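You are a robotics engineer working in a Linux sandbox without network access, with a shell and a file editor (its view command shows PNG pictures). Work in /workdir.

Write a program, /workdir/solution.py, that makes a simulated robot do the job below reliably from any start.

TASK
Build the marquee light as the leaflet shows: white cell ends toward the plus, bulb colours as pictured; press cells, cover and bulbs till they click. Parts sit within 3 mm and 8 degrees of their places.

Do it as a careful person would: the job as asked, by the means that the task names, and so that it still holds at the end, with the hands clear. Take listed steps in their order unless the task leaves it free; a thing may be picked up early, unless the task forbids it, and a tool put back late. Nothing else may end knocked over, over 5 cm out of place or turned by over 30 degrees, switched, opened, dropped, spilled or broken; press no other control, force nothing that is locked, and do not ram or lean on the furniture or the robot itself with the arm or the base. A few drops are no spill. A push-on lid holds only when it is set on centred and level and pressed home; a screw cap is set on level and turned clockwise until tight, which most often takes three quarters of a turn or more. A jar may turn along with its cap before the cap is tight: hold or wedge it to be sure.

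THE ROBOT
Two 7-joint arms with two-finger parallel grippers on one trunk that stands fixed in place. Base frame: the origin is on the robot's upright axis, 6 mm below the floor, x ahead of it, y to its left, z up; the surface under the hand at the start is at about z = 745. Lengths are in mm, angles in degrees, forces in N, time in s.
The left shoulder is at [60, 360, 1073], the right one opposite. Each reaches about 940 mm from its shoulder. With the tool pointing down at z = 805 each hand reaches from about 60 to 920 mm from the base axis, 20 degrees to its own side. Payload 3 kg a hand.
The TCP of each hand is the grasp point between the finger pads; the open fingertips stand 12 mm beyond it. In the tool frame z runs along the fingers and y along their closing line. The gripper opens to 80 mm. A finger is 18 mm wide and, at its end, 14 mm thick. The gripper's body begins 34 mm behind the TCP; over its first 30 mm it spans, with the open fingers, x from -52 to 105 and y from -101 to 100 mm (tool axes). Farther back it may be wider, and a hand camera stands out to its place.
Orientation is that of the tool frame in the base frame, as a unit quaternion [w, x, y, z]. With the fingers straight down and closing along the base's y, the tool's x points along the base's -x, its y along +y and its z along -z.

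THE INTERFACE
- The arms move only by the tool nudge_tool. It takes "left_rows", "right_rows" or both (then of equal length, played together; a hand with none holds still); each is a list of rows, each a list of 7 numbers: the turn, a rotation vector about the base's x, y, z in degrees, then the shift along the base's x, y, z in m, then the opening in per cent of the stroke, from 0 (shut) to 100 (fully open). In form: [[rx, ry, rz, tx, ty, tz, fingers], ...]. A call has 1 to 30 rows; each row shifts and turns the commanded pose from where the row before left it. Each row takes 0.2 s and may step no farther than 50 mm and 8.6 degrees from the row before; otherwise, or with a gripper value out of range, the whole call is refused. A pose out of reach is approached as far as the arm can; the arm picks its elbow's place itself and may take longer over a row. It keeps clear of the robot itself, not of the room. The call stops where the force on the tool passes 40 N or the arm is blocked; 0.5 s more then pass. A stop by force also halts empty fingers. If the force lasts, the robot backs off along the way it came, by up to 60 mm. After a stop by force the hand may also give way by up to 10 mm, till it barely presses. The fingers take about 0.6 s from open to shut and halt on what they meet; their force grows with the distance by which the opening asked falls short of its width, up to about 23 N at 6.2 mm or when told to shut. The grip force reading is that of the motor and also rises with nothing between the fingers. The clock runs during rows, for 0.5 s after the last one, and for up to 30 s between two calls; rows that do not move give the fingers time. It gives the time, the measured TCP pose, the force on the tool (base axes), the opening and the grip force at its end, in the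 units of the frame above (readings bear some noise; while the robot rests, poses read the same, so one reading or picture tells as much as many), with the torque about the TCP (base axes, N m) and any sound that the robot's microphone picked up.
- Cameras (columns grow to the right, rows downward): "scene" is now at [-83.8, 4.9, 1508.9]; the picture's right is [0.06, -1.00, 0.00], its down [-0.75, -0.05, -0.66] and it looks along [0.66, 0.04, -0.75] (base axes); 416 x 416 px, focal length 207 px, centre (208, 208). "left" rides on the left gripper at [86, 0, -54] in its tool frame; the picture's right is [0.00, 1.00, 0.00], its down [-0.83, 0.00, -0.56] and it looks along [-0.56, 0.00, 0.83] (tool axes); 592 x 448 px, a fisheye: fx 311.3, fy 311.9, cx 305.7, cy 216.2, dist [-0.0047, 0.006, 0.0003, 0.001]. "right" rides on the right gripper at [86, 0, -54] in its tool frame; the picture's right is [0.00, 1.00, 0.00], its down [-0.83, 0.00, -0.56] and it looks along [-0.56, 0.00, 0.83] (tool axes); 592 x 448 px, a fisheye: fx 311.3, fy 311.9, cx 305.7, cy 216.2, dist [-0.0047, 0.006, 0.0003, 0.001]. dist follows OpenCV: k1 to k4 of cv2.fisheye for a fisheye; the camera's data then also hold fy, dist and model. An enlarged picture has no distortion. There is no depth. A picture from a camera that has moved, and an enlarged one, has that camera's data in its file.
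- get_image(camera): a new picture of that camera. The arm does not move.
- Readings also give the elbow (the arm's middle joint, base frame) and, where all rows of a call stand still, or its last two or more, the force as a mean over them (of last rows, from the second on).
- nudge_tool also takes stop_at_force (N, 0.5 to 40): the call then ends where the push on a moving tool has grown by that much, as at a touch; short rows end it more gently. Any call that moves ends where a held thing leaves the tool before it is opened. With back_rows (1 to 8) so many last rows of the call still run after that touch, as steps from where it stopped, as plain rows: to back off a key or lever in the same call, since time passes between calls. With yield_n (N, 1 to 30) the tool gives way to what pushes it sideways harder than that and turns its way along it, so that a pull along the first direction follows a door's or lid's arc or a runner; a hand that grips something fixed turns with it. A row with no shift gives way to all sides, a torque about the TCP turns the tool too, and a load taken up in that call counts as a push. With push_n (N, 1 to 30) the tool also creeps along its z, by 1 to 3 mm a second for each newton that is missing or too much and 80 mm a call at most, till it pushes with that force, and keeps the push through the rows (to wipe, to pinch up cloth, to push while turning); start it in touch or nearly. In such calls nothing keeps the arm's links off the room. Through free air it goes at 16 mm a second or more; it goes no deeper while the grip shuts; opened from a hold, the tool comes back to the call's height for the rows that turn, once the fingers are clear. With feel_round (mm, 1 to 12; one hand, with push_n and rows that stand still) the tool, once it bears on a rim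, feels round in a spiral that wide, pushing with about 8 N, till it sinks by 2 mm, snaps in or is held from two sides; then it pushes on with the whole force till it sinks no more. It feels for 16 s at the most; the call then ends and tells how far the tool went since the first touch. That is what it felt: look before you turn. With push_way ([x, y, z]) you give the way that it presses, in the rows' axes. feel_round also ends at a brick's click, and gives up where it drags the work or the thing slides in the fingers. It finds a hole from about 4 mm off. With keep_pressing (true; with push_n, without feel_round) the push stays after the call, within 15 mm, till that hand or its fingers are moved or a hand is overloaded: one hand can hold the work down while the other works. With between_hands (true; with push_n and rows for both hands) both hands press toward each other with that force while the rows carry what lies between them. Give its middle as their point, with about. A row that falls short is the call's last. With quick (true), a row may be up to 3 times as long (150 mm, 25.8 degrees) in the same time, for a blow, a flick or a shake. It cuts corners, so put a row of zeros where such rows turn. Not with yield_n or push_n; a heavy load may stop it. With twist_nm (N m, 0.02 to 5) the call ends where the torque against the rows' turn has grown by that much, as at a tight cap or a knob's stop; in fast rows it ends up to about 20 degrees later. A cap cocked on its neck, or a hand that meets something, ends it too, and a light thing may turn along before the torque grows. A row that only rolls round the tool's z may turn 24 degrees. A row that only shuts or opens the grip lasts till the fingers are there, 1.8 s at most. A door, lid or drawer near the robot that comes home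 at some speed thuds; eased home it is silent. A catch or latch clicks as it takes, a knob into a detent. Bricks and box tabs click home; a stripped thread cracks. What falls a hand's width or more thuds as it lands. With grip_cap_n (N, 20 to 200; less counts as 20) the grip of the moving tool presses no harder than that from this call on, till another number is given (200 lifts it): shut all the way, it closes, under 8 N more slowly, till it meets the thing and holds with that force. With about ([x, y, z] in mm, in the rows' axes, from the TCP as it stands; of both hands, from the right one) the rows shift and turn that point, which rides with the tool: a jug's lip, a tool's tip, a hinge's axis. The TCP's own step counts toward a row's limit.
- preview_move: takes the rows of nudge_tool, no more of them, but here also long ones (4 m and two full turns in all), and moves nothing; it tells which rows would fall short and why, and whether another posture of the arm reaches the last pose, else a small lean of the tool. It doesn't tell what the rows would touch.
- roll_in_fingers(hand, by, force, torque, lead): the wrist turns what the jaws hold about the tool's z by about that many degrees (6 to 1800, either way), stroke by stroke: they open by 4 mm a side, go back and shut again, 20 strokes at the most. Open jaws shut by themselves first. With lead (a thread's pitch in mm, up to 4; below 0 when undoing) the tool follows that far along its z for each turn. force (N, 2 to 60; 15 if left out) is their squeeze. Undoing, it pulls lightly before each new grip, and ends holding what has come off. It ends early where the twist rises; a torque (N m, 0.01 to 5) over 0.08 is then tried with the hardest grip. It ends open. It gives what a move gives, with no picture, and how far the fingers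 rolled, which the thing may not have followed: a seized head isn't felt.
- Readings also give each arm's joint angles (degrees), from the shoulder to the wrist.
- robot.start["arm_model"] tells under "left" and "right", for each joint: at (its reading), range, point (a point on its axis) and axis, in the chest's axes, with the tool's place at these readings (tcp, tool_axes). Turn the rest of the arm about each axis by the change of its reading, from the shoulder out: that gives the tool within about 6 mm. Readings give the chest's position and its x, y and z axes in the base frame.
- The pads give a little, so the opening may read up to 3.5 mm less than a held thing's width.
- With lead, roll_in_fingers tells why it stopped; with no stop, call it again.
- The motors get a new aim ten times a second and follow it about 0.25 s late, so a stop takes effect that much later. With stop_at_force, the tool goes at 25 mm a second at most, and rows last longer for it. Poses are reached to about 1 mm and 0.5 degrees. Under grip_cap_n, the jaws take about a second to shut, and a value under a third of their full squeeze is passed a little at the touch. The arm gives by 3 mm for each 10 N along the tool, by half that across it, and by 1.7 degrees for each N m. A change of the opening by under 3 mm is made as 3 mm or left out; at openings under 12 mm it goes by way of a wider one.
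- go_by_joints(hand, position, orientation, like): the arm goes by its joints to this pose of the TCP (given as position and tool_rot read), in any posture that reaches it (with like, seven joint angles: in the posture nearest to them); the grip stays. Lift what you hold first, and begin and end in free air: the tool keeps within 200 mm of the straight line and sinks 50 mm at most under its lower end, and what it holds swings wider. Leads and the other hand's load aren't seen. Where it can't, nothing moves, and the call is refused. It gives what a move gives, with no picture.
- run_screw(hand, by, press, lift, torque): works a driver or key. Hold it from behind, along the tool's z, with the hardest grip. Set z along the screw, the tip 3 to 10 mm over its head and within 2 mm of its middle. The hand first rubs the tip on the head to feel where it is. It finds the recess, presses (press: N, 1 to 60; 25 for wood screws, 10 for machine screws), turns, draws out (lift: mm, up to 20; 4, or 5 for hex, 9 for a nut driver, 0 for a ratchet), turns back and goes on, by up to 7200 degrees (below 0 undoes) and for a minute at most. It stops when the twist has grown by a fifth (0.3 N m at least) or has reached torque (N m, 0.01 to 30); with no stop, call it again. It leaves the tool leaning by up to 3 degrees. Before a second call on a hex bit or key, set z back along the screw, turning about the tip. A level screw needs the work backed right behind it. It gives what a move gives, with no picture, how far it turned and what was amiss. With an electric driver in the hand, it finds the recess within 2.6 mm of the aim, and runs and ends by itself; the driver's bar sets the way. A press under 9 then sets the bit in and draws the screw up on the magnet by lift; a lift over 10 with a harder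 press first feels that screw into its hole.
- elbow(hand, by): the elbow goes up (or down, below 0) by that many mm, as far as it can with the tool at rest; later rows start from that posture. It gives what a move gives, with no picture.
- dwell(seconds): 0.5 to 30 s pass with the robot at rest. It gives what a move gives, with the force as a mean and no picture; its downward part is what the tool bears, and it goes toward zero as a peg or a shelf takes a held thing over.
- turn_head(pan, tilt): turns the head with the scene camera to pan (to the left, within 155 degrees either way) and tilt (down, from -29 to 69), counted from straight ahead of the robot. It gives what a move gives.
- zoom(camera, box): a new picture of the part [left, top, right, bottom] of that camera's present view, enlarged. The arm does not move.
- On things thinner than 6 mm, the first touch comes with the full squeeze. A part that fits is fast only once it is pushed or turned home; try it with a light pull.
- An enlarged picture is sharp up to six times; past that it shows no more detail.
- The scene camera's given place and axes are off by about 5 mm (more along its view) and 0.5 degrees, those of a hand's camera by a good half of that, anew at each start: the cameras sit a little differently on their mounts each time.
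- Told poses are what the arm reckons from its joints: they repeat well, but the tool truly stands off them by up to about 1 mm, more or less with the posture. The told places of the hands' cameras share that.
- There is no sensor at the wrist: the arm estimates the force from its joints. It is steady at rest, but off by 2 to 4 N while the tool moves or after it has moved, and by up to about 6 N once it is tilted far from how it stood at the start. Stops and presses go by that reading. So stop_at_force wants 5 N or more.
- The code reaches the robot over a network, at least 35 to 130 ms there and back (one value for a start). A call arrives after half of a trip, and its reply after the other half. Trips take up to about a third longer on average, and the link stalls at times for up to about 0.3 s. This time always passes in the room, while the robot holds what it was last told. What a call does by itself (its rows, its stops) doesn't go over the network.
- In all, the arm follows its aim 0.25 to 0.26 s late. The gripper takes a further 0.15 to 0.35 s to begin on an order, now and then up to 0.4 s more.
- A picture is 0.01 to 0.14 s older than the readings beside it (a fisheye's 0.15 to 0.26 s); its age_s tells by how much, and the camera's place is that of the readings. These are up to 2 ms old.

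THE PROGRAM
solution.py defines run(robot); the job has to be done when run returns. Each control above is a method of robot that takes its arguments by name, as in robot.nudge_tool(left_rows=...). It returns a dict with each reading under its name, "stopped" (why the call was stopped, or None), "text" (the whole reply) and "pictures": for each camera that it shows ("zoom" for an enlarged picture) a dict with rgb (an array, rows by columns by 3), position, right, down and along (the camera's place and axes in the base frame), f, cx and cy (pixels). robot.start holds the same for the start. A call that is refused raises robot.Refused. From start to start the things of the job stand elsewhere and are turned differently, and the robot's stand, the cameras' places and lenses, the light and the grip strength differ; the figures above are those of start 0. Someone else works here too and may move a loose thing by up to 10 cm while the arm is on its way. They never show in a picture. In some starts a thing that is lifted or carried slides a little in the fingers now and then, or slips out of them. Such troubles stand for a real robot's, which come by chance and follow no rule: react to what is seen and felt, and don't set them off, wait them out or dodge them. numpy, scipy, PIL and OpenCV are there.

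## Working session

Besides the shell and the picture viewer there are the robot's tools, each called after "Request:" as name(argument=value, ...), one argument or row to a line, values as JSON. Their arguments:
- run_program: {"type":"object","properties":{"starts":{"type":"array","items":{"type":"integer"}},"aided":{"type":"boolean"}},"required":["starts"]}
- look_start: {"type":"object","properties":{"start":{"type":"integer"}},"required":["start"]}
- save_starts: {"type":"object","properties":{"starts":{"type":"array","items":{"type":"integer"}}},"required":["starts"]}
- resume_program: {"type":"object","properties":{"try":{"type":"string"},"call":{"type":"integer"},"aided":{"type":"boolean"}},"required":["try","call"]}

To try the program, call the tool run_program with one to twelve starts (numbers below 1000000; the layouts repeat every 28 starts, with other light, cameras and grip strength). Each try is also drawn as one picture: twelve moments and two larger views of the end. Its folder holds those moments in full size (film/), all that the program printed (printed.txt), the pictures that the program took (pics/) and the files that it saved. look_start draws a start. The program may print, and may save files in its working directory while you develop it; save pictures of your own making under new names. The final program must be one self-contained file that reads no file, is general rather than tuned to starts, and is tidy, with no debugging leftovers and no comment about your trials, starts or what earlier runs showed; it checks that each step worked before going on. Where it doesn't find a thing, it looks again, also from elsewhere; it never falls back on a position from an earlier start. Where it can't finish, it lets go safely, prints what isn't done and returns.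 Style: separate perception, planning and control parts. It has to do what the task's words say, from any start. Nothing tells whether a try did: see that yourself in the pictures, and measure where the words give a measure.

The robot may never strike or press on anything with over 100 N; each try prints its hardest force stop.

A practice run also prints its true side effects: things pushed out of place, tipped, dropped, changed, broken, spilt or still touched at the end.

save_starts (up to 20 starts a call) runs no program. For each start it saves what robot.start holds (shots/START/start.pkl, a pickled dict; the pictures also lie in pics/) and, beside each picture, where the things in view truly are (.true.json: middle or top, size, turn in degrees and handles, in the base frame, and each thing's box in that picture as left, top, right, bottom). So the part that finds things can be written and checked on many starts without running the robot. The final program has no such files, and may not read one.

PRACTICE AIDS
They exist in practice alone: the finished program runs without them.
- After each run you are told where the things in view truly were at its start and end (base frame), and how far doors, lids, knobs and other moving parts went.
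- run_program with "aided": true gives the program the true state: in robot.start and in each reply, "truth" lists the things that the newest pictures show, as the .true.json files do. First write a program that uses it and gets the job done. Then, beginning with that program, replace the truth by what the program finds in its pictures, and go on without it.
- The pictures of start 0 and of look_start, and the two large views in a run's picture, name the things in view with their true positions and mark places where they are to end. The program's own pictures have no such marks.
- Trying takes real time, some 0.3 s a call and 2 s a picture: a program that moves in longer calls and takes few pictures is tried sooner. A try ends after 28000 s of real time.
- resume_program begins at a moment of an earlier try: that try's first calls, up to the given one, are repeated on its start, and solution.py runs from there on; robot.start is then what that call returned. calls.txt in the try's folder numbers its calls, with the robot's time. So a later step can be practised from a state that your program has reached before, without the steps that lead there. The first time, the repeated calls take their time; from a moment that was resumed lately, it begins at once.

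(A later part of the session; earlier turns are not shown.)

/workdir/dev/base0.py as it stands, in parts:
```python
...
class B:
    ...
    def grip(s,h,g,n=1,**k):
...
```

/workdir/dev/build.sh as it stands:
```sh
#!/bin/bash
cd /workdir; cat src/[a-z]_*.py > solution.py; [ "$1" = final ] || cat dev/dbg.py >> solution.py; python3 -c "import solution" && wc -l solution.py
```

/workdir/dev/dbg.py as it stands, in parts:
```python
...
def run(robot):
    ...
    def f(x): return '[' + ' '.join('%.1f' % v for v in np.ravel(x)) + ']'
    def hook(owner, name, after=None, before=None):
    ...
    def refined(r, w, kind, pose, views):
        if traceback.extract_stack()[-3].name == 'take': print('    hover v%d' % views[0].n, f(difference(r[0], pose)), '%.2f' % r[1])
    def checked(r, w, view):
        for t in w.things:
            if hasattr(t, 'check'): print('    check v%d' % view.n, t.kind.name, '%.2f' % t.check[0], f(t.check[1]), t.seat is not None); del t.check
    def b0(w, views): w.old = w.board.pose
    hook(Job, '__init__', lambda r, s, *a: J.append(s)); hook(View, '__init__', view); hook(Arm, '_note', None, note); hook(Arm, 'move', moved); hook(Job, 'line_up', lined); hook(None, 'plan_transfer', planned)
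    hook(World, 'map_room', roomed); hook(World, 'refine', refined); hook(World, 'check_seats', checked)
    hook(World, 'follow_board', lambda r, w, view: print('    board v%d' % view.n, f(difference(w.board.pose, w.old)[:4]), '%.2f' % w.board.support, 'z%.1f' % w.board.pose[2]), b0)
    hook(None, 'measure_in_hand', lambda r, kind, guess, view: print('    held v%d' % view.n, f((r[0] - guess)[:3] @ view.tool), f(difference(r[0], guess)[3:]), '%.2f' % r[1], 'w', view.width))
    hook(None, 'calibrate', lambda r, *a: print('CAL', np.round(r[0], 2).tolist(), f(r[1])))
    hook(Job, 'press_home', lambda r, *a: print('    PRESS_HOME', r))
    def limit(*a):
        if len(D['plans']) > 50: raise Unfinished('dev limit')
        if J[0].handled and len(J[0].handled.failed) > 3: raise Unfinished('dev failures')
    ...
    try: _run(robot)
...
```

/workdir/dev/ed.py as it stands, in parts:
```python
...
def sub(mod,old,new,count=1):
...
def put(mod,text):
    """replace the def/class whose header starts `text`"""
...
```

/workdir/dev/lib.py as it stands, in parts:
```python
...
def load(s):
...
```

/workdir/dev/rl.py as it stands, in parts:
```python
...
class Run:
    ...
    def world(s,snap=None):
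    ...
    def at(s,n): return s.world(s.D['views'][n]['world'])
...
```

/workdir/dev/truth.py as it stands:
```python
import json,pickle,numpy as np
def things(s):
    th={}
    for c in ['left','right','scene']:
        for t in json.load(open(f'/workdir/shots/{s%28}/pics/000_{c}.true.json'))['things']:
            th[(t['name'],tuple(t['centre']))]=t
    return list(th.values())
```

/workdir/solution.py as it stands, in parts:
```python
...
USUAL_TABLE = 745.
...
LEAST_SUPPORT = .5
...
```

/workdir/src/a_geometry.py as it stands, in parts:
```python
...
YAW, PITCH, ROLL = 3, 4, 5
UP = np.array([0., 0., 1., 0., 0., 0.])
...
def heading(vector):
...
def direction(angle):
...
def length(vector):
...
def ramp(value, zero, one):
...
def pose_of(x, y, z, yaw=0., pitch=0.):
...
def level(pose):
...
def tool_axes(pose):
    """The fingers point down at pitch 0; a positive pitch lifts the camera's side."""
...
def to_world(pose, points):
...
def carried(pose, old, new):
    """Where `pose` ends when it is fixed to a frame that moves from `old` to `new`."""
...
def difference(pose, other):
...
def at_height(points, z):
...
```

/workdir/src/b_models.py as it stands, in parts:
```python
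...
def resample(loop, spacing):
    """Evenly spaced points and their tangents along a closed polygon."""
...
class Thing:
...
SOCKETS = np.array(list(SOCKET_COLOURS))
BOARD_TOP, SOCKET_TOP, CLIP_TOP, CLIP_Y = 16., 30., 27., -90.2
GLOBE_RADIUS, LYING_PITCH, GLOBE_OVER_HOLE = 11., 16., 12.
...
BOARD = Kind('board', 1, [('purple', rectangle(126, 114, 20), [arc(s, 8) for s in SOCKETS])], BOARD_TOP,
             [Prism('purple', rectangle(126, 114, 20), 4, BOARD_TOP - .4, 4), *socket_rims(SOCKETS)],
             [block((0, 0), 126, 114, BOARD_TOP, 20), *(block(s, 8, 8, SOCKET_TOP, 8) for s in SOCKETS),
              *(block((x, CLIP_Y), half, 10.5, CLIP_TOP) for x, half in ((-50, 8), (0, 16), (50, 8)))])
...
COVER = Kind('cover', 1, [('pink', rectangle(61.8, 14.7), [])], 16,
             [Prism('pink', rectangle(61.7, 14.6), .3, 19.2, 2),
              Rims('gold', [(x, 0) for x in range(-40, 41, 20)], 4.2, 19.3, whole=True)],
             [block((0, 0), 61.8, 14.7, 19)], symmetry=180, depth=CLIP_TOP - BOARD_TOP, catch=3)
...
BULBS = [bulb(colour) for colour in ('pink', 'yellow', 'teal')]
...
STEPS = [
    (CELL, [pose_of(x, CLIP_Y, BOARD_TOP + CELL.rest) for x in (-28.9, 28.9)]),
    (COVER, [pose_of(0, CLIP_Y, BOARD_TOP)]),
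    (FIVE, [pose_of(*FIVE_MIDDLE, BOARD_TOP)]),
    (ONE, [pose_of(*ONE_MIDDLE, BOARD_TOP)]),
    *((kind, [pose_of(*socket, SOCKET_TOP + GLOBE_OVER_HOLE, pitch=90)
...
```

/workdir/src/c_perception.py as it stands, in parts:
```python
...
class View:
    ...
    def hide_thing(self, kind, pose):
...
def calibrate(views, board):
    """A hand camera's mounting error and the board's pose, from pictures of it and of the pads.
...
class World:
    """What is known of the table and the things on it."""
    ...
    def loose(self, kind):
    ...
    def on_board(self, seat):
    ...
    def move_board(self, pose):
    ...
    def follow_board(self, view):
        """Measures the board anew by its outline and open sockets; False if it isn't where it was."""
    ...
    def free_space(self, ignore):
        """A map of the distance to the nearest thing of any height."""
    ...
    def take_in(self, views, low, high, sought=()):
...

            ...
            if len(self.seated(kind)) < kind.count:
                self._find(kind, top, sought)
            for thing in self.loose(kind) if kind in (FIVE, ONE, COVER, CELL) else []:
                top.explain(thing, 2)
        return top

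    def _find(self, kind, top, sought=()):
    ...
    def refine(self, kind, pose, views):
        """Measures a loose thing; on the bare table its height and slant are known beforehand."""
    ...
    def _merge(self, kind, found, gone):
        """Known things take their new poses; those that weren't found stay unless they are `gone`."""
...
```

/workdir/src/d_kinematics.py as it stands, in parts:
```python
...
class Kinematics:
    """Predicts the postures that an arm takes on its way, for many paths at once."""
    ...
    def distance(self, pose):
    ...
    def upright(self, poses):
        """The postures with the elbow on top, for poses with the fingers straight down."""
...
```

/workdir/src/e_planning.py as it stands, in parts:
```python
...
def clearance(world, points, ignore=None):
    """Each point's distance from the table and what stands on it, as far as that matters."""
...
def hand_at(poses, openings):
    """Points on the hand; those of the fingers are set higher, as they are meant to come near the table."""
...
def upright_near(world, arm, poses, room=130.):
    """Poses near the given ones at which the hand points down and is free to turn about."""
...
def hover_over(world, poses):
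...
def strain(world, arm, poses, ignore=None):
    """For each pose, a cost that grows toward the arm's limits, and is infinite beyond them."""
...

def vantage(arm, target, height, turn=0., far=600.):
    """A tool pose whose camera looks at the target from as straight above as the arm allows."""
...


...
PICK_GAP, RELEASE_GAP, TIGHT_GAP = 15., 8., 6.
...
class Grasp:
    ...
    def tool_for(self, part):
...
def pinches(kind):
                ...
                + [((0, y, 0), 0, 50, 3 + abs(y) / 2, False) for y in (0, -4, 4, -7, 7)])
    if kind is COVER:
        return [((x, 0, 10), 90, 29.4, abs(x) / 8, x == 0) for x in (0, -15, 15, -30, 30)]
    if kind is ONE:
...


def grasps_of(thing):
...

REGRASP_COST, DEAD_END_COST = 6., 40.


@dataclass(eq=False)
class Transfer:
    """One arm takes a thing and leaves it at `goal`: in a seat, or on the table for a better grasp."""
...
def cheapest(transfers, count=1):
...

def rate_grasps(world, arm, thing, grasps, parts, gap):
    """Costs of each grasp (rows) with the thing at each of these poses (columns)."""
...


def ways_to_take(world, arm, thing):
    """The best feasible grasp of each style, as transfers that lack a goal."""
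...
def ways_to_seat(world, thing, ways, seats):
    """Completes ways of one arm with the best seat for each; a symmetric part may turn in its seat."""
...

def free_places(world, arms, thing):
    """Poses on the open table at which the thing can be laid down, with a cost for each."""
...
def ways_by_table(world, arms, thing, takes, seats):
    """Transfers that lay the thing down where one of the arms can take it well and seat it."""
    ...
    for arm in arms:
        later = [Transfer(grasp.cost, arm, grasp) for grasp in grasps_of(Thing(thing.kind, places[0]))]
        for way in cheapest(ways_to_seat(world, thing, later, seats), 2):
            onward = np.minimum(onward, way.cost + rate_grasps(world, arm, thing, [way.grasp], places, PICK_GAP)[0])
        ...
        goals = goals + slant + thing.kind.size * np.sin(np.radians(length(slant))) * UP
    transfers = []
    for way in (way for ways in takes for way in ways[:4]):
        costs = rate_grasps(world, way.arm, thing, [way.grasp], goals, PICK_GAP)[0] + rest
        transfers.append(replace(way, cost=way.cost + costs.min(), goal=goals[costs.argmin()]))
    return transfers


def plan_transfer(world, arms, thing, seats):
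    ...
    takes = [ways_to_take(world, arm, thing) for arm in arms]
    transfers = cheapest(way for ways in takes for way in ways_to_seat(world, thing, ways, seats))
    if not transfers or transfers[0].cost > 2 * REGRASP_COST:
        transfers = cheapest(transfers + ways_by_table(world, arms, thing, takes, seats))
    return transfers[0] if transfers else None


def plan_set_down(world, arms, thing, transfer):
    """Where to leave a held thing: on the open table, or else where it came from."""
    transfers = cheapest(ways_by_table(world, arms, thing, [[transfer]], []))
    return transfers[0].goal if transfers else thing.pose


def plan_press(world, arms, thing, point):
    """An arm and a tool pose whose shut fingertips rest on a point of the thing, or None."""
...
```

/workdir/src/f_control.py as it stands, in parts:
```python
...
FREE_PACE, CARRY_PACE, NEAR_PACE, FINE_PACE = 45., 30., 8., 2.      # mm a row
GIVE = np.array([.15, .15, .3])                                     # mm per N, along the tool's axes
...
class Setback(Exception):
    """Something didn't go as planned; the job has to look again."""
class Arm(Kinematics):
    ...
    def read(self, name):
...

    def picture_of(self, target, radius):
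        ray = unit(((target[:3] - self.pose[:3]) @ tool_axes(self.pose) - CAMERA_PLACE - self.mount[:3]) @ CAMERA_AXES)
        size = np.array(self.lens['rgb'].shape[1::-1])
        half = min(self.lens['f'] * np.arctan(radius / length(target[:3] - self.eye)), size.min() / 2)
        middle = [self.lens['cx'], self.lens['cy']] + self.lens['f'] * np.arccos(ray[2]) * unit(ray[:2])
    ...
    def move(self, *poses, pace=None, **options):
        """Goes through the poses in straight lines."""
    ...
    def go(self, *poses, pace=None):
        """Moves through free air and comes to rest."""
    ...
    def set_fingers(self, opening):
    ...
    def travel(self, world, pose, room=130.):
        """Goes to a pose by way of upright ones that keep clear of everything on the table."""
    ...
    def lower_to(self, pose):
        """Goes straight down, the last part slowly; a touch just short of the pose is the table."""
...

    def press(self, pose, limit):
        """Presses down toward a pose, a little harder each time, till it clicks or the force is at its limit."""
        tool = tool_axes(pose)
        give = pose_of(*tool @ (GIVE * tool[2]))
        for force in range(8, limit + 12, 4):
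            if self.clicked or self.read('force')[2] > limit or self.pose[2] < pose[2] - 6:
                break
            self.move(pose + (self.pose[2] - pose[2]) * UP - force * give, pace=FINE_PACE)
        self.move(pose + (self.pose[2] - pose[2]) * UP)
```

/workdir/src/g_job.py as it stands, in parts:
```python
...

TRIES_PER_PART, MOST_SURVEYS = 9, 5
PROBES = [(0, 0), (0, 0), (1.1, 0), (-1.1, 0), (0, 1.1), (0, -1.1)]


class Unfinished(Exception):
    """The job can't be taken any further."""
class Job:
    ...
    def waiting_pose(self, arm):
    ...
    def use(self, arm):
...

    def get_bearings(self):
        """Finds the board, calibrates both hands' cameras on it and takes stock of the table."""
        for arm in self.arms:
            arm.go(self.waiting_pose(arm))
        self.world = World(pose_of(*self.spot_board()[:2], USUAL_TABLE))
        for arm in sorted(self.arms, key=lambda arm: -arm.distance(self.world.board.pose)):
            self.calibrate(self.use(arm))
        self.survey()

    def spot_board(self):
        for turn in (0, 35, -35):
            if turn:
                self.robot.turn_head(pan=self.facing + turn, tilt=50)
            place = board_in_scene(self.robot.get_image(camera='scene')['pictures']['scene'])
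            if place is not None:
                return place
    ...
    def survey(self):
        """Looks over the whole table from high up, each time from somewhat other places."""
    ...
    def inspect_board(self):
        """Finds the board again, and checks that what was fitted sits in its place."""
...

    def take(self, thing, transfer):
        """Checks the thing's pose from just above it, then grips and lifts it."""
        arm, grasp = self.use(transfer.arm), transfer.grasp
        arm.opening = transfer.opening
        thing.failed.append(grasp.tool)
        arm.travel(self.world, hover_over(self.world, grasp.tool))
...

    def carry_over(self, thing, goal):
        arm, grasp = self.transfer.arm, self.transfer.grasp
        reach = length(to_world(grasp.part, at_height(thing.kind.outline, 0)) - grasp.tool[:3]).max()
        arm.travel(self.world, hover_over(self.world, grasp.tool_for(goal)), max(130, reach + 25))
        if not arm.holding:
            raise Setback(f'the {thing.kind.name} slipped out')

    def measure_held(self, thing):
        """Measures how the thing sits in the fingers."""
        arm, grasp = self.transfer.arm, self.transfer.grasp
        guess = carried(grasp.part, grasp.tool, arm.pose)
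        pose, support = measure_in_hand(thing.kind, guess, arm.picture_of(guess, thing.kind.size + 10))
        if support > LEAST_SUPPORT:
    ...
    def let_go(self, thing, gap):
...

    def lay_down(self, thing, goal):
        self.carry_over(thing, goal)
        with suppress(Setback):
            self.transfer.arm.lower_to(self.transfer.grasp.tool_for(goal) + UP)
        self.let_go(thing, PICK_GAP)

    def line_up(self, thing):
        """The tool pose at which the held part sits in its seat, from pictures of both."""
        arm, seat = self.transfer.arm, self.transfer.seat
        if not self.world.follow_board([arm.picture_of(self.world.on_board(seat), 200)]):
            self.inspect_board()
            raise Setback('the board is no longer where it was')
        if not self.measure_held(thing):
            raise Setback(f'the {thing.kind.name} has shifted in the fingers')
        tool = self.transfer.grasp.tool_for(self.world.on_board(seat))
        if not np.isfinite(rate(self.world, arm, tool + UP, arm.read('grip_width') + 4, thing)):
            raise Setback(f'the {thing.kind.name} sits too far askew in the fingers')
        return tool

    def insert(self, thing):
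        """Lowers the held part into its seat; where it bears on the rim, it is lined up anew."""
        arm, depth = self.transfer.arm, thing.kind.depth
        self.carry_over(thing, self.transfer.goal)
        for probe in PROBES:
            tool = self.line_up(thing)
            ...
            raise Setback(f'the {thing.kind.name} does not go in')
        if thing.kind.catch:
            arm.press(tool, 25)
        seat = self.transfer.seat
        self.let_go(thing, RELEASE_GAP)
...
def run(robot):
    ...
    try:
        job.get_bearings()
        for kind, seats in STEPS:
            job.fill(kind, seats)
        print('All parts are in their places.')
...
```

```bash
cd /workdir/dev && cat > f3.py <<'EOF'
from ed import *
sub('e','''def free_places(world, arms, thing):''','''def ways_from_table(world, arm, thing, seats):
    """The ways in which an arm could seat the thing if it lay just right on the open table."""
    lying = Thing(thing.kind, pose_of(0, 0, world.table + thing.kind.rest, 0, LYING_PITCH * (thing.kind in BULBS)))
    return ways_to_seat(world, thing, [Transfer(grasp.cost, arm, grasp) for grasp in grasps_of(lying)], seats)


def free_places(world, arms, thing):''')
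sub('e','''        later = [Transfer(grasp.cost, arm, grasp) for grasp in grasps_of(Thing(thing.kind, places[0]))]
        for way in cheapest(ways_to_seat(world, thing, later, seats), 2):''','''        for way in cheapest(ways_from_table(world, arm, thing, seats), 2):''')
sub('e','''def plan_press(''','''def seat_cost(world, arms, kind, seat):
    return min(way.cost for arm in arms for way in ways_from_table(world, arm, Thing(kind, seat), [seat]))


def plan_press(''')
EOF
python3 f3.py; cat > t16.py <<'EOF'
from lib import *
from truth import things
for s in range(28):
    T=things(s); b=T[0]; S=pickle.load(open(f'/workdir/shots/{s}/start.pkl','rb')); arms=[Kinematics(S,h) for h in('left','right')]
    W=World(pose_of(*b['centre'][:2],b['foot_top_z'][0],b['yaw'])); t0=time.time()
    if min(a.distance(W.board.pose) for a in arms)<640: continue
    print(s,' '.join('%.0f'%seat_cost(W,arms,k,x) for k,X in STEPS for x in X),'%.1fs'%(time.time()-t0))
EOF
python3 t16.py
```

```text
0 3 4 2 1 0 0 0 0 0 0 0 0 0 0 0 0 0 1.4s
1 inf inf 7 0 0 0 0 0 0 0 0 0 0 0 0 0 0 1.4s
7 4 3 2 0 inf 0 0 0 0 0 0 0 0 0 0 0 0 1.3s
9 3 3 2 0 0 0 0 0 0 0 0 0 0 0 0 0 0 1.4s
10 3 3 2 0 0 0 0 0 0 0 0 0 0 0 0 0 0 1.5s
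12 3 3 2 0 0 0 0 0 0 0 0 0 0 0 0 0 0 1.5s
17 3 3 2 0 0 0 0 0 0 0 0 0 0 0 0 0 0 1.5s
18 3 3 2 0 0 0 0 0 0 0 0 0 0 0 0 0 0 1.2s
21 3 3 2 0 0 0 0 0 0 0 0 0 0 0 0 0 0 1.5s
22 3 4 2 0 0 0 0 0 0 0 0 0 0 0 0 0 0 1.5s
23 3 3 2 0 0 0 0 0 0 0 0 0 0 0 0 0 0 1.5s
24 3 3 2 0 0 0 0 0 0 0 0 0 0 0 0 0 0 1.5s
```

```bash
cd /workdir/dev && cat > f4.py <<'EOF'
from ed import *
sub('e','''    if kind is COVER:
        return [((x, 0, 10)''','''    if kind is BOARD:
        pairs = [SOCKETS[first:first + 2] for first in (0, 1, 2, 8, 9, 10)]
        return [((*(a + b) / 2, BOARD_TOP + 8), heading(a - b), length(a - b) + 16, length(a + b) / 60, True) for a, b in pairs]
    if kind is COVER:
        return [((x, 0, 10)''')
sub('e','''def plan_press(''','''def plan_board_shift(world, arms):
    """A transfer that slides the board a little nearer where some seats are out of reach; else None."""
    board, start = world.board, world.board.pose
    hard = [(kind, seat) for kind, seats in STEPS for seat in seats if seat_cost(world, arms, kind, seat) > 10]
    if not hard:
        return None
    goals = np.array([start + pose_of(*BOARD_SHIFT * direction(heading(-start) + aside), 0, turn)
                      for aside in range(-60, 61, 20) for turn in np.linspace(-BOARD_TURN, BOARD_TURN, 5)])
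    gaps = world.free_space(board).at(to_world(goals, at_height(resample(BOARD.outline, 10)[0], 0)))
    costs = ramp(gaps, 8, 0).sum(1) + abs(goals - start)[:, YAW] / 10
    for index, goal in enumerate(goals):
        world.move_board(goal)
        costs[index] += sum(min(seat_cost(world, arms, *entry), DEAD_END_COST) for entry in hard)
    world.move_board(start)
    ways = cheapest((way for arm in arms for way in ways_to_take(world, arm, board)), 4)
    return best_of(with_best_goal(world, board, way, goals, costs) for way in ways)


def plan_press(''')
sub('e','''REGRASP_COST, DEAD_END_COST = 6., 40.
''','''REGRASP_COST, DEAD_END_COST = 6., 40.
BOARD_SHIFT, BOARD_TURN = 40., 18.
''')
sub('e','''def rate_grasps(''','''def best_of(transfers):
    return next(iter(cheapest(transfers)), None)


def rate_grasps(''')
sub('e','''def ways_to_take(''','''def with_best_goal(world, thing, way, goals, costs):
    costs = costs + rate_grasps(world, way.arm, thing, [way.grasp], goals, PICK_GAP)[0]
    return replace(way, cost=way.cost + costs.min(), goal=goals[costs.argmin()])


def ways_to_take(''')
sub('e','''    transfers = []
    for way in (way for ways in takes for way in ways[:4]):
        costs = rate_grasps(world, way.arm, thing, [way.grasp], goals, PICK_GAP)[0] + rest
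        transfers.append(replace(way, cost=way.cost + costs.min(), goal=goals[costs.argmin()]))
    return transfers
''','''    return [with_best_goal(world, thing, way, goals, rest) for ways in takes for way in ways[:4]]
''')
sub('e','''    transfers = cheapest(way for ways in takes for way in ways_to_seat(world, thing, ways, seats))
    if not transfers or transfers[0].cost > 2 * REGRASP_COST:
        transfers = cheapest(transfers + ways_by_table(world, arms, thing, takes, seats))
    return transfers[0] if transfers else None
''','''    transfers = [way for ways in takes for way in ways_to_seat(world, thing, ways, seats)]
    if all(transfer.cost > 2 * REGRASP_COST for transfer in transfers):
        transfers += ways_by_table(world, arms, thing, takes, seats)
    return best_of(transfers)
''')
sub('e','''    transfers = cheapest(ways_by_table(world, arms, thing, [[transfer]], []))
    return transfers[0].goal if transfers else thing.pose
''','''    best = best_of(ways_by_table(world, arms, thing, [[transfer]], []))
    return best.goal if best else thing.pose
''')
sub('e','''    return min(way.cost for arm in arms for way in ways_from_table(world, arm, Thing(kind, seat), [seat]))''','''    return min(way.cost for arm in arms for way in ways_from_table(world, arm, Thing(kind, seat), [seat]))''')
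put('f','''
    def press(self, pose, limit):
        """Presses down toward a pose, a little harder each time, till it clicks or the force is at its limit."""
        tool = tool_axes(pose)
        give = pose_of(*tool @ (GIVE * tool[2]))
        for depth in np.arange(2, 18, 1.5):
            if self.clicked or self.read('force')[2] > limit or self.pose[2] < pose[2] - 6:
                break
            self.move(pose + (self.pose[2] - pose[2]) * UP - depth * give / give[2], pace=FINE_PACE)
        self.move(pose + (self.pose[2] - pose[2]) * UP)
''')
sub('f','def picture_of(self, target, radius):','def picture_of(self, target, radius, widest=224):')
sub('f',"length(target[:3] - self.eye)), size.min() / 2)","length(target[:3] - self.eye)), widest)")
sub('c','''                self._find(kind, top, sought)
''','''                self._find(kind, top, sought)
            else:
                self._merge(kind, [], self.loose(kind))
''')
put('g','''
    def get_bearings(self):
        """Finds the board, calibrates both hands' cameras on it and takes stock of the table."""
        for _ in range(3):
            with suppress(Setback):
                for arm in self.arms:
                    arm.go(self.waiting_pose(arm))
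                self.world = World(pose_of(*self.spot_board()[:2], USUAL_TABLE))
                for arm in sorted(self.arms, key=lambda arm: -arm.distance(self.world.board.pose)):
                    self.calibrate(self.use(arm))
                self.survey()
                self.inspect_board()
                return
        raise Unfinished('the board could not be measured')
''')
put('g','''
    def take(self, thing, transfer):
        self.grip(thing, transfer)
        transfer.arm.go(hover_over(self.world, transfer.grasp.tool), pace=2 * NEAR_PACE)
''')
sub('g','''    def take(self, thing, transfer):''','''    def grip(self, thing, transfer):
        """Checks the thing's pose from just above it, then shuts the fingers on it."""
        arm, grasp = self.use(transfer.arm), transfer.grasp
        arm.opening = transfer.opening
        thing.failed.append(grasp.tool)
        arm.travel(self.world, hover_over(self.world, grasp.tool))
        view = arm.picture_of(thing.pose, thing.kind.size + 15, CLOSE_UP)
        pose, support = self.world.refine(thing.kind, grasp.part, [view])
        shift = difference(pose, grasp.part)
        if support < LEAST_SUPPORT or length(shift[:2]) > 6 or abs(shift[YAW]) > 15:
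            raise Setback(f'the {thing.kind.name} is not where it was')
        transfer.grasp = grasp = replace(grasp, tool=grasp.tool_for(grasp.part + level(shift)), part=pose)
        thing.pose = pose
        arm.lower_to(grasp.tool)
        arm.set_fingers(0)
        if not arm.holding or grasp.firm and abs(arm.read('grip_width') + 1 - grasp.width) > 2.5:
            arm.set_fingers(transfer.opening)
            raise Setback(f'the fingers missed the {thing.kind.name}')
        self.transfer = transfer

    def take(self, thing, transfer):''')
put('g','''
    def carry_over(self, thing, goal):
        """Carries the held thing to near a goal, where the hand stays upright."""
        arm, grasp = self.transfer.arm, self.transfer.grasp
        reach = length(to_world(grasp.part, at_height(thing.kind.outline, 0)) - grasp.tool[:3]).max()
        room, tool = max(130, reach + 25), grasp.tool_for(goal)
        arm.travel(self.world, upright_near(self.world, arm, tool, room), room)
        if not arm.holding:
            raise Setback(f'the {thing.kind.name} slipped out')
        return hover_over(self.world, tool)
''')
sub('g','arm.picture_of(guess, thing.kind.size + 10))','arm.picture_of(guess, thing.kind.size + 10, CLOSE_UP))')
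put('g','''
    def lay_down(self, thing, goal):
        self.transfer.arm.go(self.carry_over(thing, goal))
        with suppress(Setback):
            self.transfer.arm.lower_to(self.transfer.grasp.tool_for(goal) + UP)
        self.let_go(thing, PICK_GAP)

    def shift_board(self):
        """Slides the board a little nearer if some of its seats are out of reach."""
        board, transfer = self.world.board, plan_board_shift(self.world, self.arms)
        if transfer:
            self.grip(board, transfer)
            with suppress(Setback):
                transfer.arm.go(transfer.grasp.tool_for(transfer.goal), pace=FINE_PACE)
            self.let_go(board, PICK_GAP)
            self.inspect_board()
''')
put('g','''
    def line_up(self, thing):
        """Hovers over the seat; gives the tool pose at which the held part sits in it, from pictures of both."""
        arm, grasp, seat = self.transfer.arm, self.transfer.grasp, self.transfer.seat
        hover = self.carry_over(thing, self.world.on_board(seat))
        view = arm.picture_of(self.world.on_board(seat), 200, CLOSE_UP + 30)
        view.hide_thing(thing.kind, carried(grasp.part, grasp.tool, arm.pose))
        if not self.world.follow_board(view):
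            self.inspect_board()
            raise Setback('the board is no longer where it was')
        arm.go(hover)
        if not self.measure_held(thing):
            raise Setback(f'the {thing.kind.name} has shifted in the fingers')
        tool = self.transfer.grasp.tool_for(self.world.on_board(seat))
        if not can_reach(self.world, arm, tool + UP, arm.read('grip_width') + 5, thing):
            raise Setback(f'the {thing.kind.name} sits too far askew in the fingers')
        return tool
''')
sub('g','''        self.carry_over(thing, self.transfer.goal)
        for probe''','''        for probe''')
sub('g','''        if thing.kind.catch:
            arm.press(tool, 25)
''','''        arm.press(tool, 25 if thing.kind.catch else 5)
''')
sub('e','''def vantage(''','''def can_reach(world, arm, pose, opening, thing):
    return clearance(world, hand_at(pose, opening), thing).min() > .5 and strain(world, arm, pose[None], thing)[0] < np.inf


def vantage(''')
sub('g','''TRIES_PER_PART, MOST_SURVEYS = 9, 5
''','''TRIES_PER_PART, MOST_SURVEYS = 9, 5
CLOSE_UP = 150      # half the width, in pixels, of what is enlarged from near by
''')
sub('g','''        job.get_bearings()
''','''        job.get_bearings()
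        job.shift_board()
''')
s=open('dbg.py').read()
s=s.replace("name == 'take'","name == 'grip'").replace("    hook(Job, 'press_home'","    hook(None, 'plan_board_shift', lambda p, w, arms: p and print('SHIFT', p.arm.side, f(w.board.pose), f(p.goal), p.cost))\n    hook(Job, 'press_home'")
open('dbg.py','w').write(s)
EOF
python3 f4.py; cat > t17.py <<'EOF'
from rl import *
R=Run(29); W=R.world(); t0=time.time(); p=plan_board_shift(W,R.arms); print(time.time()-t0,W.board.pose,p.goal,p.cost,p.arm.side,p.grasp.tool)
W.move_board(p.goal); print(' '.join('%.0f'%seat_cost(W,R.arms,k,x) for k,X in STEPS for x in X))
print(can_reach(W,p.arm,p.grasp.tool,np.array(30.),W.board), upright_near(W,p.arm,p.grasp.tool,140))
EOF
python3 t17.py; ./build.sh
```

```text
4.7069947719573975 [727.79  42.1  744.84  74.93   0.     0.  ] [695.71  66.   744.84  74.93   0.     0.  ] 11.447140004906846 left [772.68  67.65 776.04 -24.15   0.     0.  ]
5 4 3 0 0 0 0 0 0 0 0 0 0 0 0 0 0
True [726.2   86.71 849.84 -24.15   0.     0.  ]
1890 solution.py
```

Request:
run_program(
  starts=[29,35,32,30,54,40,43,41],
  aided=true,
)

```text
start 29: the program ran to its end; ended at 1475 s after 918 calls; force stops 0; side effects: none; picture: runs/018_start29/film.png
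truly, at the start (base frame, mm): marquee board middle [729.0, 44.0, 761.0], turned 75.0 degrees; gold numeral one middle [853.0, 403.0, 752.0], turned 68.0 degrees; gold numeral five middle [752.0, 267.0, 752.0], turned 87.0 degrees; pink globe bulb middle [870.0, -266.0, 755.0], turned 38.0 degrees; yellow globe bulb middle [460.0, -72.0, 755.0], turned -91.0 degrees; teal globe bulb middle [799.0, -304.0, 755.0], turned -36.0 degrees; pink globe bulb middle [683.0, -179.0, 767.0], turned -104.0 degrees; yellow globe bulb middle [423.0, -197.0, 755.0], turned -138.0 degrees; teal globe bulb middle [868.0, -56.0, 755.0], turned 42.0 degrees; pink globe bulb middle [446.0, -139.0, 755.0], turned -46.0 degrees; yellow globe bulb middle [412.0, -261.0, 755.0], turned -98.0 degrees; teal globe bulb middle [652.0, -393.0, 755.0], turned -100.0 degrees; pink globe bulb middle [703.0, -353.0, 755.0], turned -177.0 degrees; yellow globe bulb middle [826.0, -161.0, 755.0], turned 142.0 degrees; teal globe bulb middle [610.0, -348.0, 755.0], turned -56.0 degrees; light cell middle [544.0, -44.0, 753.0], turned -31.0 degrees
truly, at the end (base frame, mm): marquee board middle [698.0, 66.0, 761.0], turned 78.0 degrees; gold numeral one middle [660.0, -12.0, 768.0], turned 78.0 degrees; gold numeral five middle [688.0, 118.0, 768.0], turned 78.0 degrees; pink globe bulb middle [718.0, 148.0, 781.0], turned -172.0 degrees; yellow globe bulb middle [632.0, 170.0, 781.0], turned 151.0 degrees; teal globe bulb middle [624.0, 134.0, 781.0], turned -129.0 degrees; pink globe bulb middle [599.0, 13.0, 781.0], turned 10.0 degrees; yellow globe bulb middle [668.0, 88.0, 781.0], turned 79.0 degrees; teal globe bulb middle [684.0, -5.0, 781.0], turned 126.0 degrees; pink globe bulb middle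 [726.0, -14.0, 781.0], turned 127.0 degrees; yellow globe bulb middle [750.0, 116.0, 781.0], turned -179.0 degrees; teal globe bulb middle [733.0, 72.0, 781.0], turned -168.0 degrees; pink globe bulb middle [617.0, 98.0, 781.0], turned -173.0 degrees; yellow globe bulb middle [641.0, 4.0, 781.0], turned 121.0 degrees; teal globe bulb middle [675.0, 134.0, 781.0], turned -132.0 degrees; light cell middle [792.0, 75.0, 769.0], turned 78.0 degrees

start 35: the program ran to its end; ended at 1351 s after 852 calls; force stops 0; side effects: none; picture: runs/018_start35/film.png
truly, at the start (base frame, mm): marquee board middle [778.0, 139.0, 761.0], turned 175.0 degrees; gold numeral one middle [665.0, 499.0, 752.0], turned -36.0 degrees; gold numeral five middle [881.0, 373.0, 752.0], turned -5.0 degrees; pink globe bulb middle [769.0, -301.0, 756.0], turned 116.0 degrees; yellow globe bulb middle [691.0, -327.0, 756.0], turned -59.0 degrees; teal globe bulb middle [782.0, -175.0, 768.0], turned -96.0 degrees; pink globe bulb middle [504.0, -157.0, 755.0], turned 73.0 degrees; yellow globe bulb middle [887.0, -202.0, 756.0], turned -107.0 degrees; teal globe bulb middle [896.0, -122.0, 755.0], turned 97.0 degrees; pink globe bulb middle [582.0, 99.0, 755.0], turned 177.0 degrees; yellow globe bulb middle [511.0, -254.0, 756.0], turned 78.0 degrees; teal globe bulb middle [642.0, -301.0, 756.0], turned -82.0 degrees; pink globe bulb middle [522.0, -107.0, 755.0], turned -14.0 degrees; yellow globe bulb middle [701.0, -5.0, 756.0], turned -24.0 degrees; teal globe bulb middle [557.0, -175.0, 756.0], turned -8.0 degrees; light cell middle [590.0, 5.0, 753.0], turned 50.0 degrees
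truly, at the end (base frame, mm): marquee board middle [739.0, 147.0, 761.0], turned 178.0 degrees; gold numeral one middle [822.0, 123.0, 768.0], turned 178.0 degrees; gold numeral five middle [690.0, 127.0, 768.0], turned 178.0 degrees; pink globe bulb middle [654.0, 152.0, 782.0], turned -180.0 degrees; yellow globe bulb middle [681.0, 189.0, 782.0], turned -158.0 degrees; teal globe bulb middle [782.0, -175.0, 768.0], turned -96.0 degrees; pink globe bulb middle [813.0, 189.0, 782.0], turned -133.0 degrees; yellow globe bulb middle [649.0, 63.0, 782.0], turned -170.0 degrees; teal globe bulb middle [896.0, -122.0, 755.0], turned 97.0 degrees; pink globe bulb middle [809.0, 59.0, 782.0], turned -170.0 degrees; yellow globe bulb middle [723.0, 113.0, 783.0], turned -169.0 degrees; teal globe bulb middle [642.0, -301.0, 756.0], turned -82.0 degrees; pink globe bulb middle [723.0, 61.0, 782.0], turned -169.0 degrees; yellow globe bulb middle [810.0, 102.0, 782.0], turned 125.0 degrees; teal globe bulb middle [557.0, -173.0, 755.0], turned 24.0 degrees; light cell middle [771.0, 236.0, 769.0], turned 179.0 degrees

start 32: the program ran to its end; ended at 1373 s after 796 calls; force stops 1, the hardest at 40 N; side effects: none; picture: runs/018_start32/film.png
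truly, at the start (base frame, mm): marquee board middle [596.0, 144.0, 750.0], turned -105.0 degrees; gold numeral one middle [871.0, 397.0, 741.0], turned 170.0 degrees; gold numeral five middle [568.0, 429.0, 741.0], turned -144.0 degrees; pink globe bulb middle [696.0, -62.0, 744.0], turned 101.0 degrees; yellow globe bulb middle [447.0, 235.0, 744.0], turned 34.0 degrees; teal globe bulb middle [346.0, -8.0, 744.0], turned -177.0 degrees; pink globe bulb middle [794.0, -212.0, 744.0], turned 147.0 degrees; yellow globe bulb middle [735.0, 29.0, 744.0], turned 50.0 degrees; teal globe bulb middle [756.0, 148.0, 744.0], turned 156.0 degrees; pink globe bulb middle [434.0, -145.0, 744.0], turned -16.0 degrees; yellow globe bulb middle [687.0, -177.0, 744.0], turned -12.0 degrees; teal globe bulb middle [512.0, -338.0, 744.0], turned -130.0 degrees; pink globe bulb middle [652.0, -297.0, 744.0], turned -1.0 degrees; yellow globe bulb middle [433.0, 150.0, 744.0], turned 38.0 degrees; teal globe bulb middle [383.0, -194.0, 744.0], turned 146.0 degrees; light cell middle [361.0, 54.0, 742.0], turned 77.0 degrees
truly, at the end (base frame, mm): marquee board middle [596.0, 144.0, 750.0], turned -105.0 degrees; gold numeral one middle [637.0, 219.0, 757.0], turned -105.0 degrees; gold numeral five middle [603.0, 91.0, 757.0], turned -105.0 degrees; pink globe bulb middle [371.0, -254.0, 744.0], turned 35.0 degrees; yellow globe bulb middle [447.0, 235.0, 744.0], turned 34.0 degrees; teal globe bulb middle [346.0, -8.0, 744.0], turned -177.0 degrees; pink globe bulb middle [572.0, 225.0, 771.0], turned -79.0 degrees; yellow globe bulb middle [735.0, 29.0, 744.0], turned 50.0 degrees; teal globe bulb middle [756.0, 148.0, 744.0], turned 156.0 degrees; pink globe bulb middle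 [572.0, 62.0, 771.0], turned 21.0 degrees; yellow globe bulb middle [687.0, -177.0, 744.0], turned -12.0 degrees; teal globe bulb middle [512.0, -338.0, 744.0], turned -130.0 degrees; pink globe bulb middle [675.0, 109.0, 771.0], turned -116.0 degrees; yellow globe bulb middle [433.0, 150.0, 744.0], turned 38.0 degrees; teal globe bulb middle [383.0, -194.0, 744.0], turned 146.0 degrees; light cell middle [501.0, 139.0, 758.0], turned -105.0 degrees

start 30: the program ran to its end; ended at 1174 s after 697 calls; force stops 0; side effects: none; picture: runs/018_start30/film.png
truly, at the start (base frame, mm): marquee board middle [649.0, 193.0, 759.0], turned 87.0 degrees; gold numeral one middle [641.0, 558.0, 750.0], turned -91.0 degrees; gold numeral five middle [568.0, 418.0, 750.0], turned 81.0 degrees; pink globe bulb middle [693.0, -256.0, 753.0], turned 174.0 degrees; yellow globe bulb middle [800.0, 116.0, 753.0], turned 154.0 degrees; teal globe bulb middle [532.0, -151.0, 753.0], turned 100.0 degrees; pink globe bulb middle [636.0, -234.0, 753.0], turned 37.0 degrees; yellow globe bulb middle [913.0, -99.0, 753.0], turned -3.0 degrees; teal globe bulb middle [410.0, -92.0, 753.0], turned 87.0 degrees; pink globe bulb middle [844.0, -193.0, 753.0], turned 28.0 degrees; yellow globe bulb middle [448.0, 35.0, 753.0], turned -158.0 degrees; teal globe bulb middle [466.0, -172.0, 753.0], turned 11.0 degrees; pink globe bulb middle [783.0, -174.0, 753.0], turned 15.0 degrees; yellow globe bulb middle [787.0, 26.0, 753.0], turned 47.0 degrees; teal globe bulb middle [472.0, 101.0, 753.0], turned -138.0 degrees; light cell middle [827.0, -112.0, 751.0], turned -50.0 degrees
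truly, at the end (base frame, mm): marquee board middle [650.0, 193.0, 759.0], turned 87.0 degrees; gold numeral one middle [624.0, 112.0, 766.0], turned 87.0 degrees; gold numeral five middle [630.0, 244.0, 766.0], turned 87.0 degrees; pink globe bulb middle [564.0, 212.0, 779.0], turned 134.0 degrees; yellow globe bulb middle [800.0, 116.0, 753.0], turned 154.0 degrees; teal globe bulb middle [532.0, -151.0, 753.0], turned 100.0 degrees; pink globe bulb middle [636.0, -234.0, 753.0], turned 37.0 degrees; yellow globe bulb middle [913.0, -99.0, 753.0], turned -3.0 degrees; teal globe bulb middle [410.0, -92.0, 753.0], turned 87.0 degrees; pink globe bulb middle [690.0, 119.0, 779.0], turned -157.0 degrees; yellow globe bulb middle [448.0, 35.0, 753.0], turned -158.0 degrees; teal globe bulb middle [466.0, -172.0, 753.0], turned 11.0 degrees; pink globe bulb middle [560.0, 126.0, 779.0], turned 158.0 degrees; yellow globe bulb middle [787.0, 26.0, 753.0], turned 47.0 degrees; teal globe bulb middle [472.0, 101.0, 753.0], turned -138.0 degrees; light cell middle [738.0, 160.0, 767.0], turned 86.0 degrees

start 54: the program ran to its end; ended at 1851 s after 1169 calls; force stops 0; side effects: none; picture: runs/018_start54/film.png
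truly, at the start (base frame, mm): marquee board middle [632.0, 273.0, 747.0], turned -87.0 degrees; gold numeral one middle [477.0, 468.0, 738.0], turned -92.0 degrees; gold numeral five middle [683.0, 502.0, 738.0], turned -96.0 degrees; pink globe bulb middle [881.0, 41.0, 741.0], turned 160.0 degrees; yellow globe bulb middle [445.0, 288.0, 741.0], turned 17.0 degrees; teal globe bulb middle [772.0, -146.0, 741.0], turned 55.0 degrees; pink globe bulb middle [684.0, -174.0, 741.0], turned -1.0 degrees; yellow globe bulb middle [450.0, 69.0, 741.0], turned 162.0 degrees; teal globe bulb middle [729.0, 65.0, 753.0], turned -90.0 degrees; pink globe bulb middle [452.0, -43.0, 741.0], turned -84.0 degrees; yellow globe bulb middle [560.0, -31.0, 741.0], turned -115.0 degrees; teal globe bulb middle [471.0, 157.0, 741.0], turned 42.0 degrees; pink globe bulb middle [841.0, 89.0, 741.0], turned -21.0 degrees; yellow globe bulb middle [827.0, -30.0, 741.0], turned -93.0 degrees; teal globe bulb middle [805.0, 147.0, 741.0], turned -34.0 degrees; light cell middle [506.0, 93.0, 741.0], turned 98.0 degrees
truly, at the end (base frame, mm): marquee board middle [628.0, 275.0, 747.0], turned -85.0 degrees; gold numeral one middle [642.0, 360.0, 754.0], turned -85.0 degrees; gold numeral five middle [654.0, 229.0, 754.0], turned -85.0 degrees; pink globe bulb middle [715.0, 270.0, 767.0], turned 34.0 degrees; yellow globe bulb middle [594.0, 212.0, 767.0], turned -70.0 degrees; teal globe bulb middle [671.0, 217.0, 767.0], turned -143.0 degrees; pink globe bulb middle [578.0, 343.0, 767.0], turned -158.0 degrees; yellow globe bulb middle [664.0, 264.0, 767.0], turned -8.0 degrees; teal globe bulb middle [621.0, 347.0, 767.0], turned -103.0 degrees; pink globe bulb middle [634.0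, 191.0, 767.0], turned -97.0 degrees; yellow globe bulb middle [722.0, 196.0, 767.0], turned 67.0 degrees; teal globe bulb middle [719.0, 233.0, 767.0], turned 70.0 degrees; pink globe bulb middle [707.0, 355.0, 767.0], turned -116.0 degrees; yellow globe bulb middle [664.0, 351.0, 767.0], turned 150.0 degrees; teal globe bulb middle [597.0, 259.0, 767.0], turned 177.0 degrees; light cell middle [536.0, 296.0, 755.0], turned -86.0 degrees

start 40: the program ran to its end; ended at 1248 s after 797 calls; force stops 0; side effects: none; picture: runs/018_start40/film.png
truly, at the start (base frame, mm): marquee board middle [649.0, 108.0, 754.0], turned -91.0 degrees; gold numeral one middle [593.0, 413.0, 745.0], turned -168.0 degrees; gold numeral five middle [757.0, 346.0, 745.0], turned 162.0 degrees; pink globe bulb middle [500.0, -186.0, 749.0], turned 1.0 degrees; yellow globe bulb middle [611.0, -40.0, 748.0], turned 74.0 degrees; teal globe bulb middle [794.0, 16.0, 749.0], turned 115.0 degrees; pink globe bulb middle [472.0, -275.0, 748.0], turned 122.0 degrees; yellow globe bulb middle [931.0, -250.0, 748.0], turned -8.0 degrees; teal globe bulb middle [713.0, -48.0, 748.0], turned -155.0 degrees; pink globe bulb middle [486.0, -29.0, 749.0], turned -63.0 degrees; yellow globe bulb middle [814.0, 108.0, 749.0], turned -39.0 degrees; teal globe bulb middle [808.0, -67.0, 749.0], turned 55.0 degrees; pink globe bulb middle [846.0, -211.0, 749.0], turned -157.0 degrees; yellow globe bulb middle [818.0, -151.0, 749.0], turned -41.0 degrees; teal globe bulb middle [446.0, -125.0, 749.0], turned 52.0 degrees; light cell middle [573.0, -261.0, 746.0], turned 180.0 degrees
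truly, at the end (base frame, mm): marquee board middle [648.0, 108.0, 754.0], turned -92.0 degrees; gold numeral one middle [672.0, 190.0, 761.0], turned -91.0 degrees; gold numeral five middle [668.0, 59.0, 761.0], turned -92.0 degrees; pink globe bulb middle [736.0, 177.0, 775.0], turned 52.0 degrees; yellow globe bulb middle [693.0, 179.0, 775.0], turned -14.0 degrees; teal globe bulb middle [794.0, 16.0, 749.0], turned 115.0 degrees; pink globe bulb middle [734.0, 91.0, 775.0], turned -109.0 degrees; yellow globe bulb middle [931.0, -250.0, 748.0], turned -8.0 degrees; teal globe bulb middle [713.0, -48.0, 748.0], turned -155.0 degrees; pink globe bulb middle [643.0, 23.0, 775.0], turned -175.0 degrees; yellow globe bulb middle [732.0, 17.0, 775.0], turned 59.0 degrees; teal globe bulb middle [808.0, -67.0, 749.0], turned 55.0 degrees; pink globe bulb middle [606.0, 181.0, 775.0], turned 143.0 degrees; yellow globe bulb middle [682.0, 92.0, 775.0], turned -93.0 degrees; teal globe bulb middle [446.0, -125.0, 749.0], turned 52.0 degrees; light cell middle [558.0, 81.0, 762.0], turned -91.0 degrees

start 43: the program ran to its end; ended at 533 s after 291 calls; force stops 0; side effects: none; picture: runs/018_start43/film.png
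truly, at the start (base frame, mm): marquee board middle [576.0, 135.0, 750.0], turned -94.0 degrees; gold numeral one middle [591.0, 463.0, 741.0], turned -59.0 degrees; gold numeral five middle [837.0, 274.0, 741.0], turned 84.0 degrees; pink globe bulb middle [503.0, -217.0, 744.0], turned 178.0 degrees; yellow globe bulb middle [841.0, 52.0, 744.0], turned -53.0 degrees; teal globe bulb middle [889.0, 72.0, 744.0], turned -70.0 degrees; pink globe bulb middle [751.0, 35.0, 744.0], turned -122.0 degrees; yellow globe bulb middle [648.0, -291.0, 744.0], turned 169.0 degrees; teal globe bulb middle [753.0, -32.0, 744.0], turned 164.0 degrees; pink globe bulb middle [484.0, -53.0, 744.0], turned 86.0 degrees; yellow globe bulb middle [571.0, -200.0, 744.0], turned -160.0 degrees; teal globe bulb middle [775.0, 144.0, 744.0], turned -80.0 degrees; pink globe bulb middle [592.0, -35.0, 744.0], turned -28.0 degrees; yellow globe bulb middle [856.0, -21.0, 744.0], turned -47.0 degrees; teal globe bulb middle [586.0, -262.0, 744.0], turned -74.0 degrees; light cell middle [590.0, -320.0, 742.0], turned -122.0 degrees
truly, at the end (base frame, mm): marquee board middle [576.0, 136.0, 750.0], turned -94.0 degrees; gold numeral one middle [591.0, 463.0, 741.0], turned -59.0 degrees; gold numeral five middle [837.0, 274.0, 741.0], turned 84.0 degrees; pink globe bulb middle [503.0, -217.0, 744.0], turned 178.0 degrees; yellow globe bulb middle [841.0, 52.0, 744.0], turned -53.0 degrees; teal globe bulb middle [889.0, 72.0, 744.0], turned -70.0 degrees; pink globe bulb middle [751.0, 35.0, 744.0], turned -122.0 degrees; yellow globe bulb middle [648.0, -291.0, 744.0], turned 169.0 degrees; teal globe bulb middle [753.0, -32.0, 744.0], turned 164.0 degrees; pink globe bulb middle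 [484.0, -53.0, 744.0], turned 86.0 degrees; yellow globe bulb middle [571.0, -200.0, 744.0], turned -160.0 degrees; teal globe bulb middle [775.0, 144.0, 744.0], turned -80.0 degrees; pink globe bulb middle [592.0, -35.0, 744.0], turned -28.0 degrees; yellow globe bulb middle [856.0, -21.0, 744.0], turned -47.0 degrees; teal globe bulb middle [587.0, -262.0, 744.0], turned -42.0 degrees; light cell middle [488.0, 172.0, 758.0], turned -95.0 degrees

start 41: the program ran to its end; ended at 517 s after 279 calls; force stops 0; side effects: none; picture: runs/018_start41/film.png
truly, at the start (base frame, mm): marquee board middle [654.0, 250.0, 763.0], turned -81.0 degrees; gold numeral one middle [673.0, 674.0, 754.0], turned -44.0 degrees; gold numeral five middle [503.0, 501.0, 754.0], turned 22.0 degrees; pink globe bulb middle [797.0, -181.0, 758.0], turned -103.0 degrees; yellow globe bulb middle [707.0, -263.0, 758.0], turned -112.0 degrees; teal globe bulb middle [649.0, -32.0, 758.0], turned 115.0 degrees; pink globe bulb middle [477.0, 134.0, 757.0], turned -125.0 degrees; yellow globe bulb middle [523.0, -164.0, 757.0], turned 82.0 degrees; teal globe bulb middle [659.0, 99.0, 758.0], turned 140.0 degrees; pink globe bulb middle [513.0, -60.0, 758.0], turned -82.0 degrees; yellow globe bulb middle [470.0, 86.0, 757.0], turned 115.0 degrees; teal globe bulb middle [597.0, -193.0, 758.0], turned 76.0 degrees; pink globe bulb middle [879.0, -39.0, 758.0], turned -28.0 degrees; yellow globe bulb middle [776.0, 104.0, 758.0], turned 156.0 degrees; teal globe bulb middle [828.0, 189.0, 758.0], turned 56.0 degrees; light cell middle [870.0, 69.0, 755.0], turned -73.0 degrees
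truly, at the end (base frame, mm): marquee board middle [653.0, 250.0, 763.0], turned -81.0 degrees; gold numeral one middle [673.0, 674.0, 754.0], turned -44.0 degrees; gold numeral five middle [503.0, 501.0, 754.0], turned 22.0 degrees; pink globe bulb middle [797.0, -181.0, 758.0], turned -103.0 degrees; yellow globe bulb middle [707.0, -263.0, 758.0], turned -112.0 degrees; teal globe bulb middle [649.0, -32.0, 758.0], turned 115.0 degrees; pink globe bulb middle [477.0, 134.0, 757.0], turned -125.0 degrees; yellow globe bulb middle [523.0, -164.0, 757.0], turned 82.0 degrees; teal globe bulb middle [659.0, 99.0, 758.0], turned 140.0 degrees; pink globe bulb middle [513.0, -60.0, 758.0], turned -82.0 degrees; yellow globe bulb middle [470.0, 86.0, 757.0], turned 115.0 degrees; teal globe bulb middle [597.0, -193.0, 758.0], turned 76.0 degrees; pink globe bulb middle [879.0, -39.0, 758.0], turned -28.0 degrees; yellow globe bulb middle [776.0, 104.0, 758.0], turned 156.0 degrees; teal globe bulb middle [828.0, 189.0, 758.0], turned 56.0 degrees; light cell middle [560.0, 265.0, 771.0], turned -81.0 degrees
```

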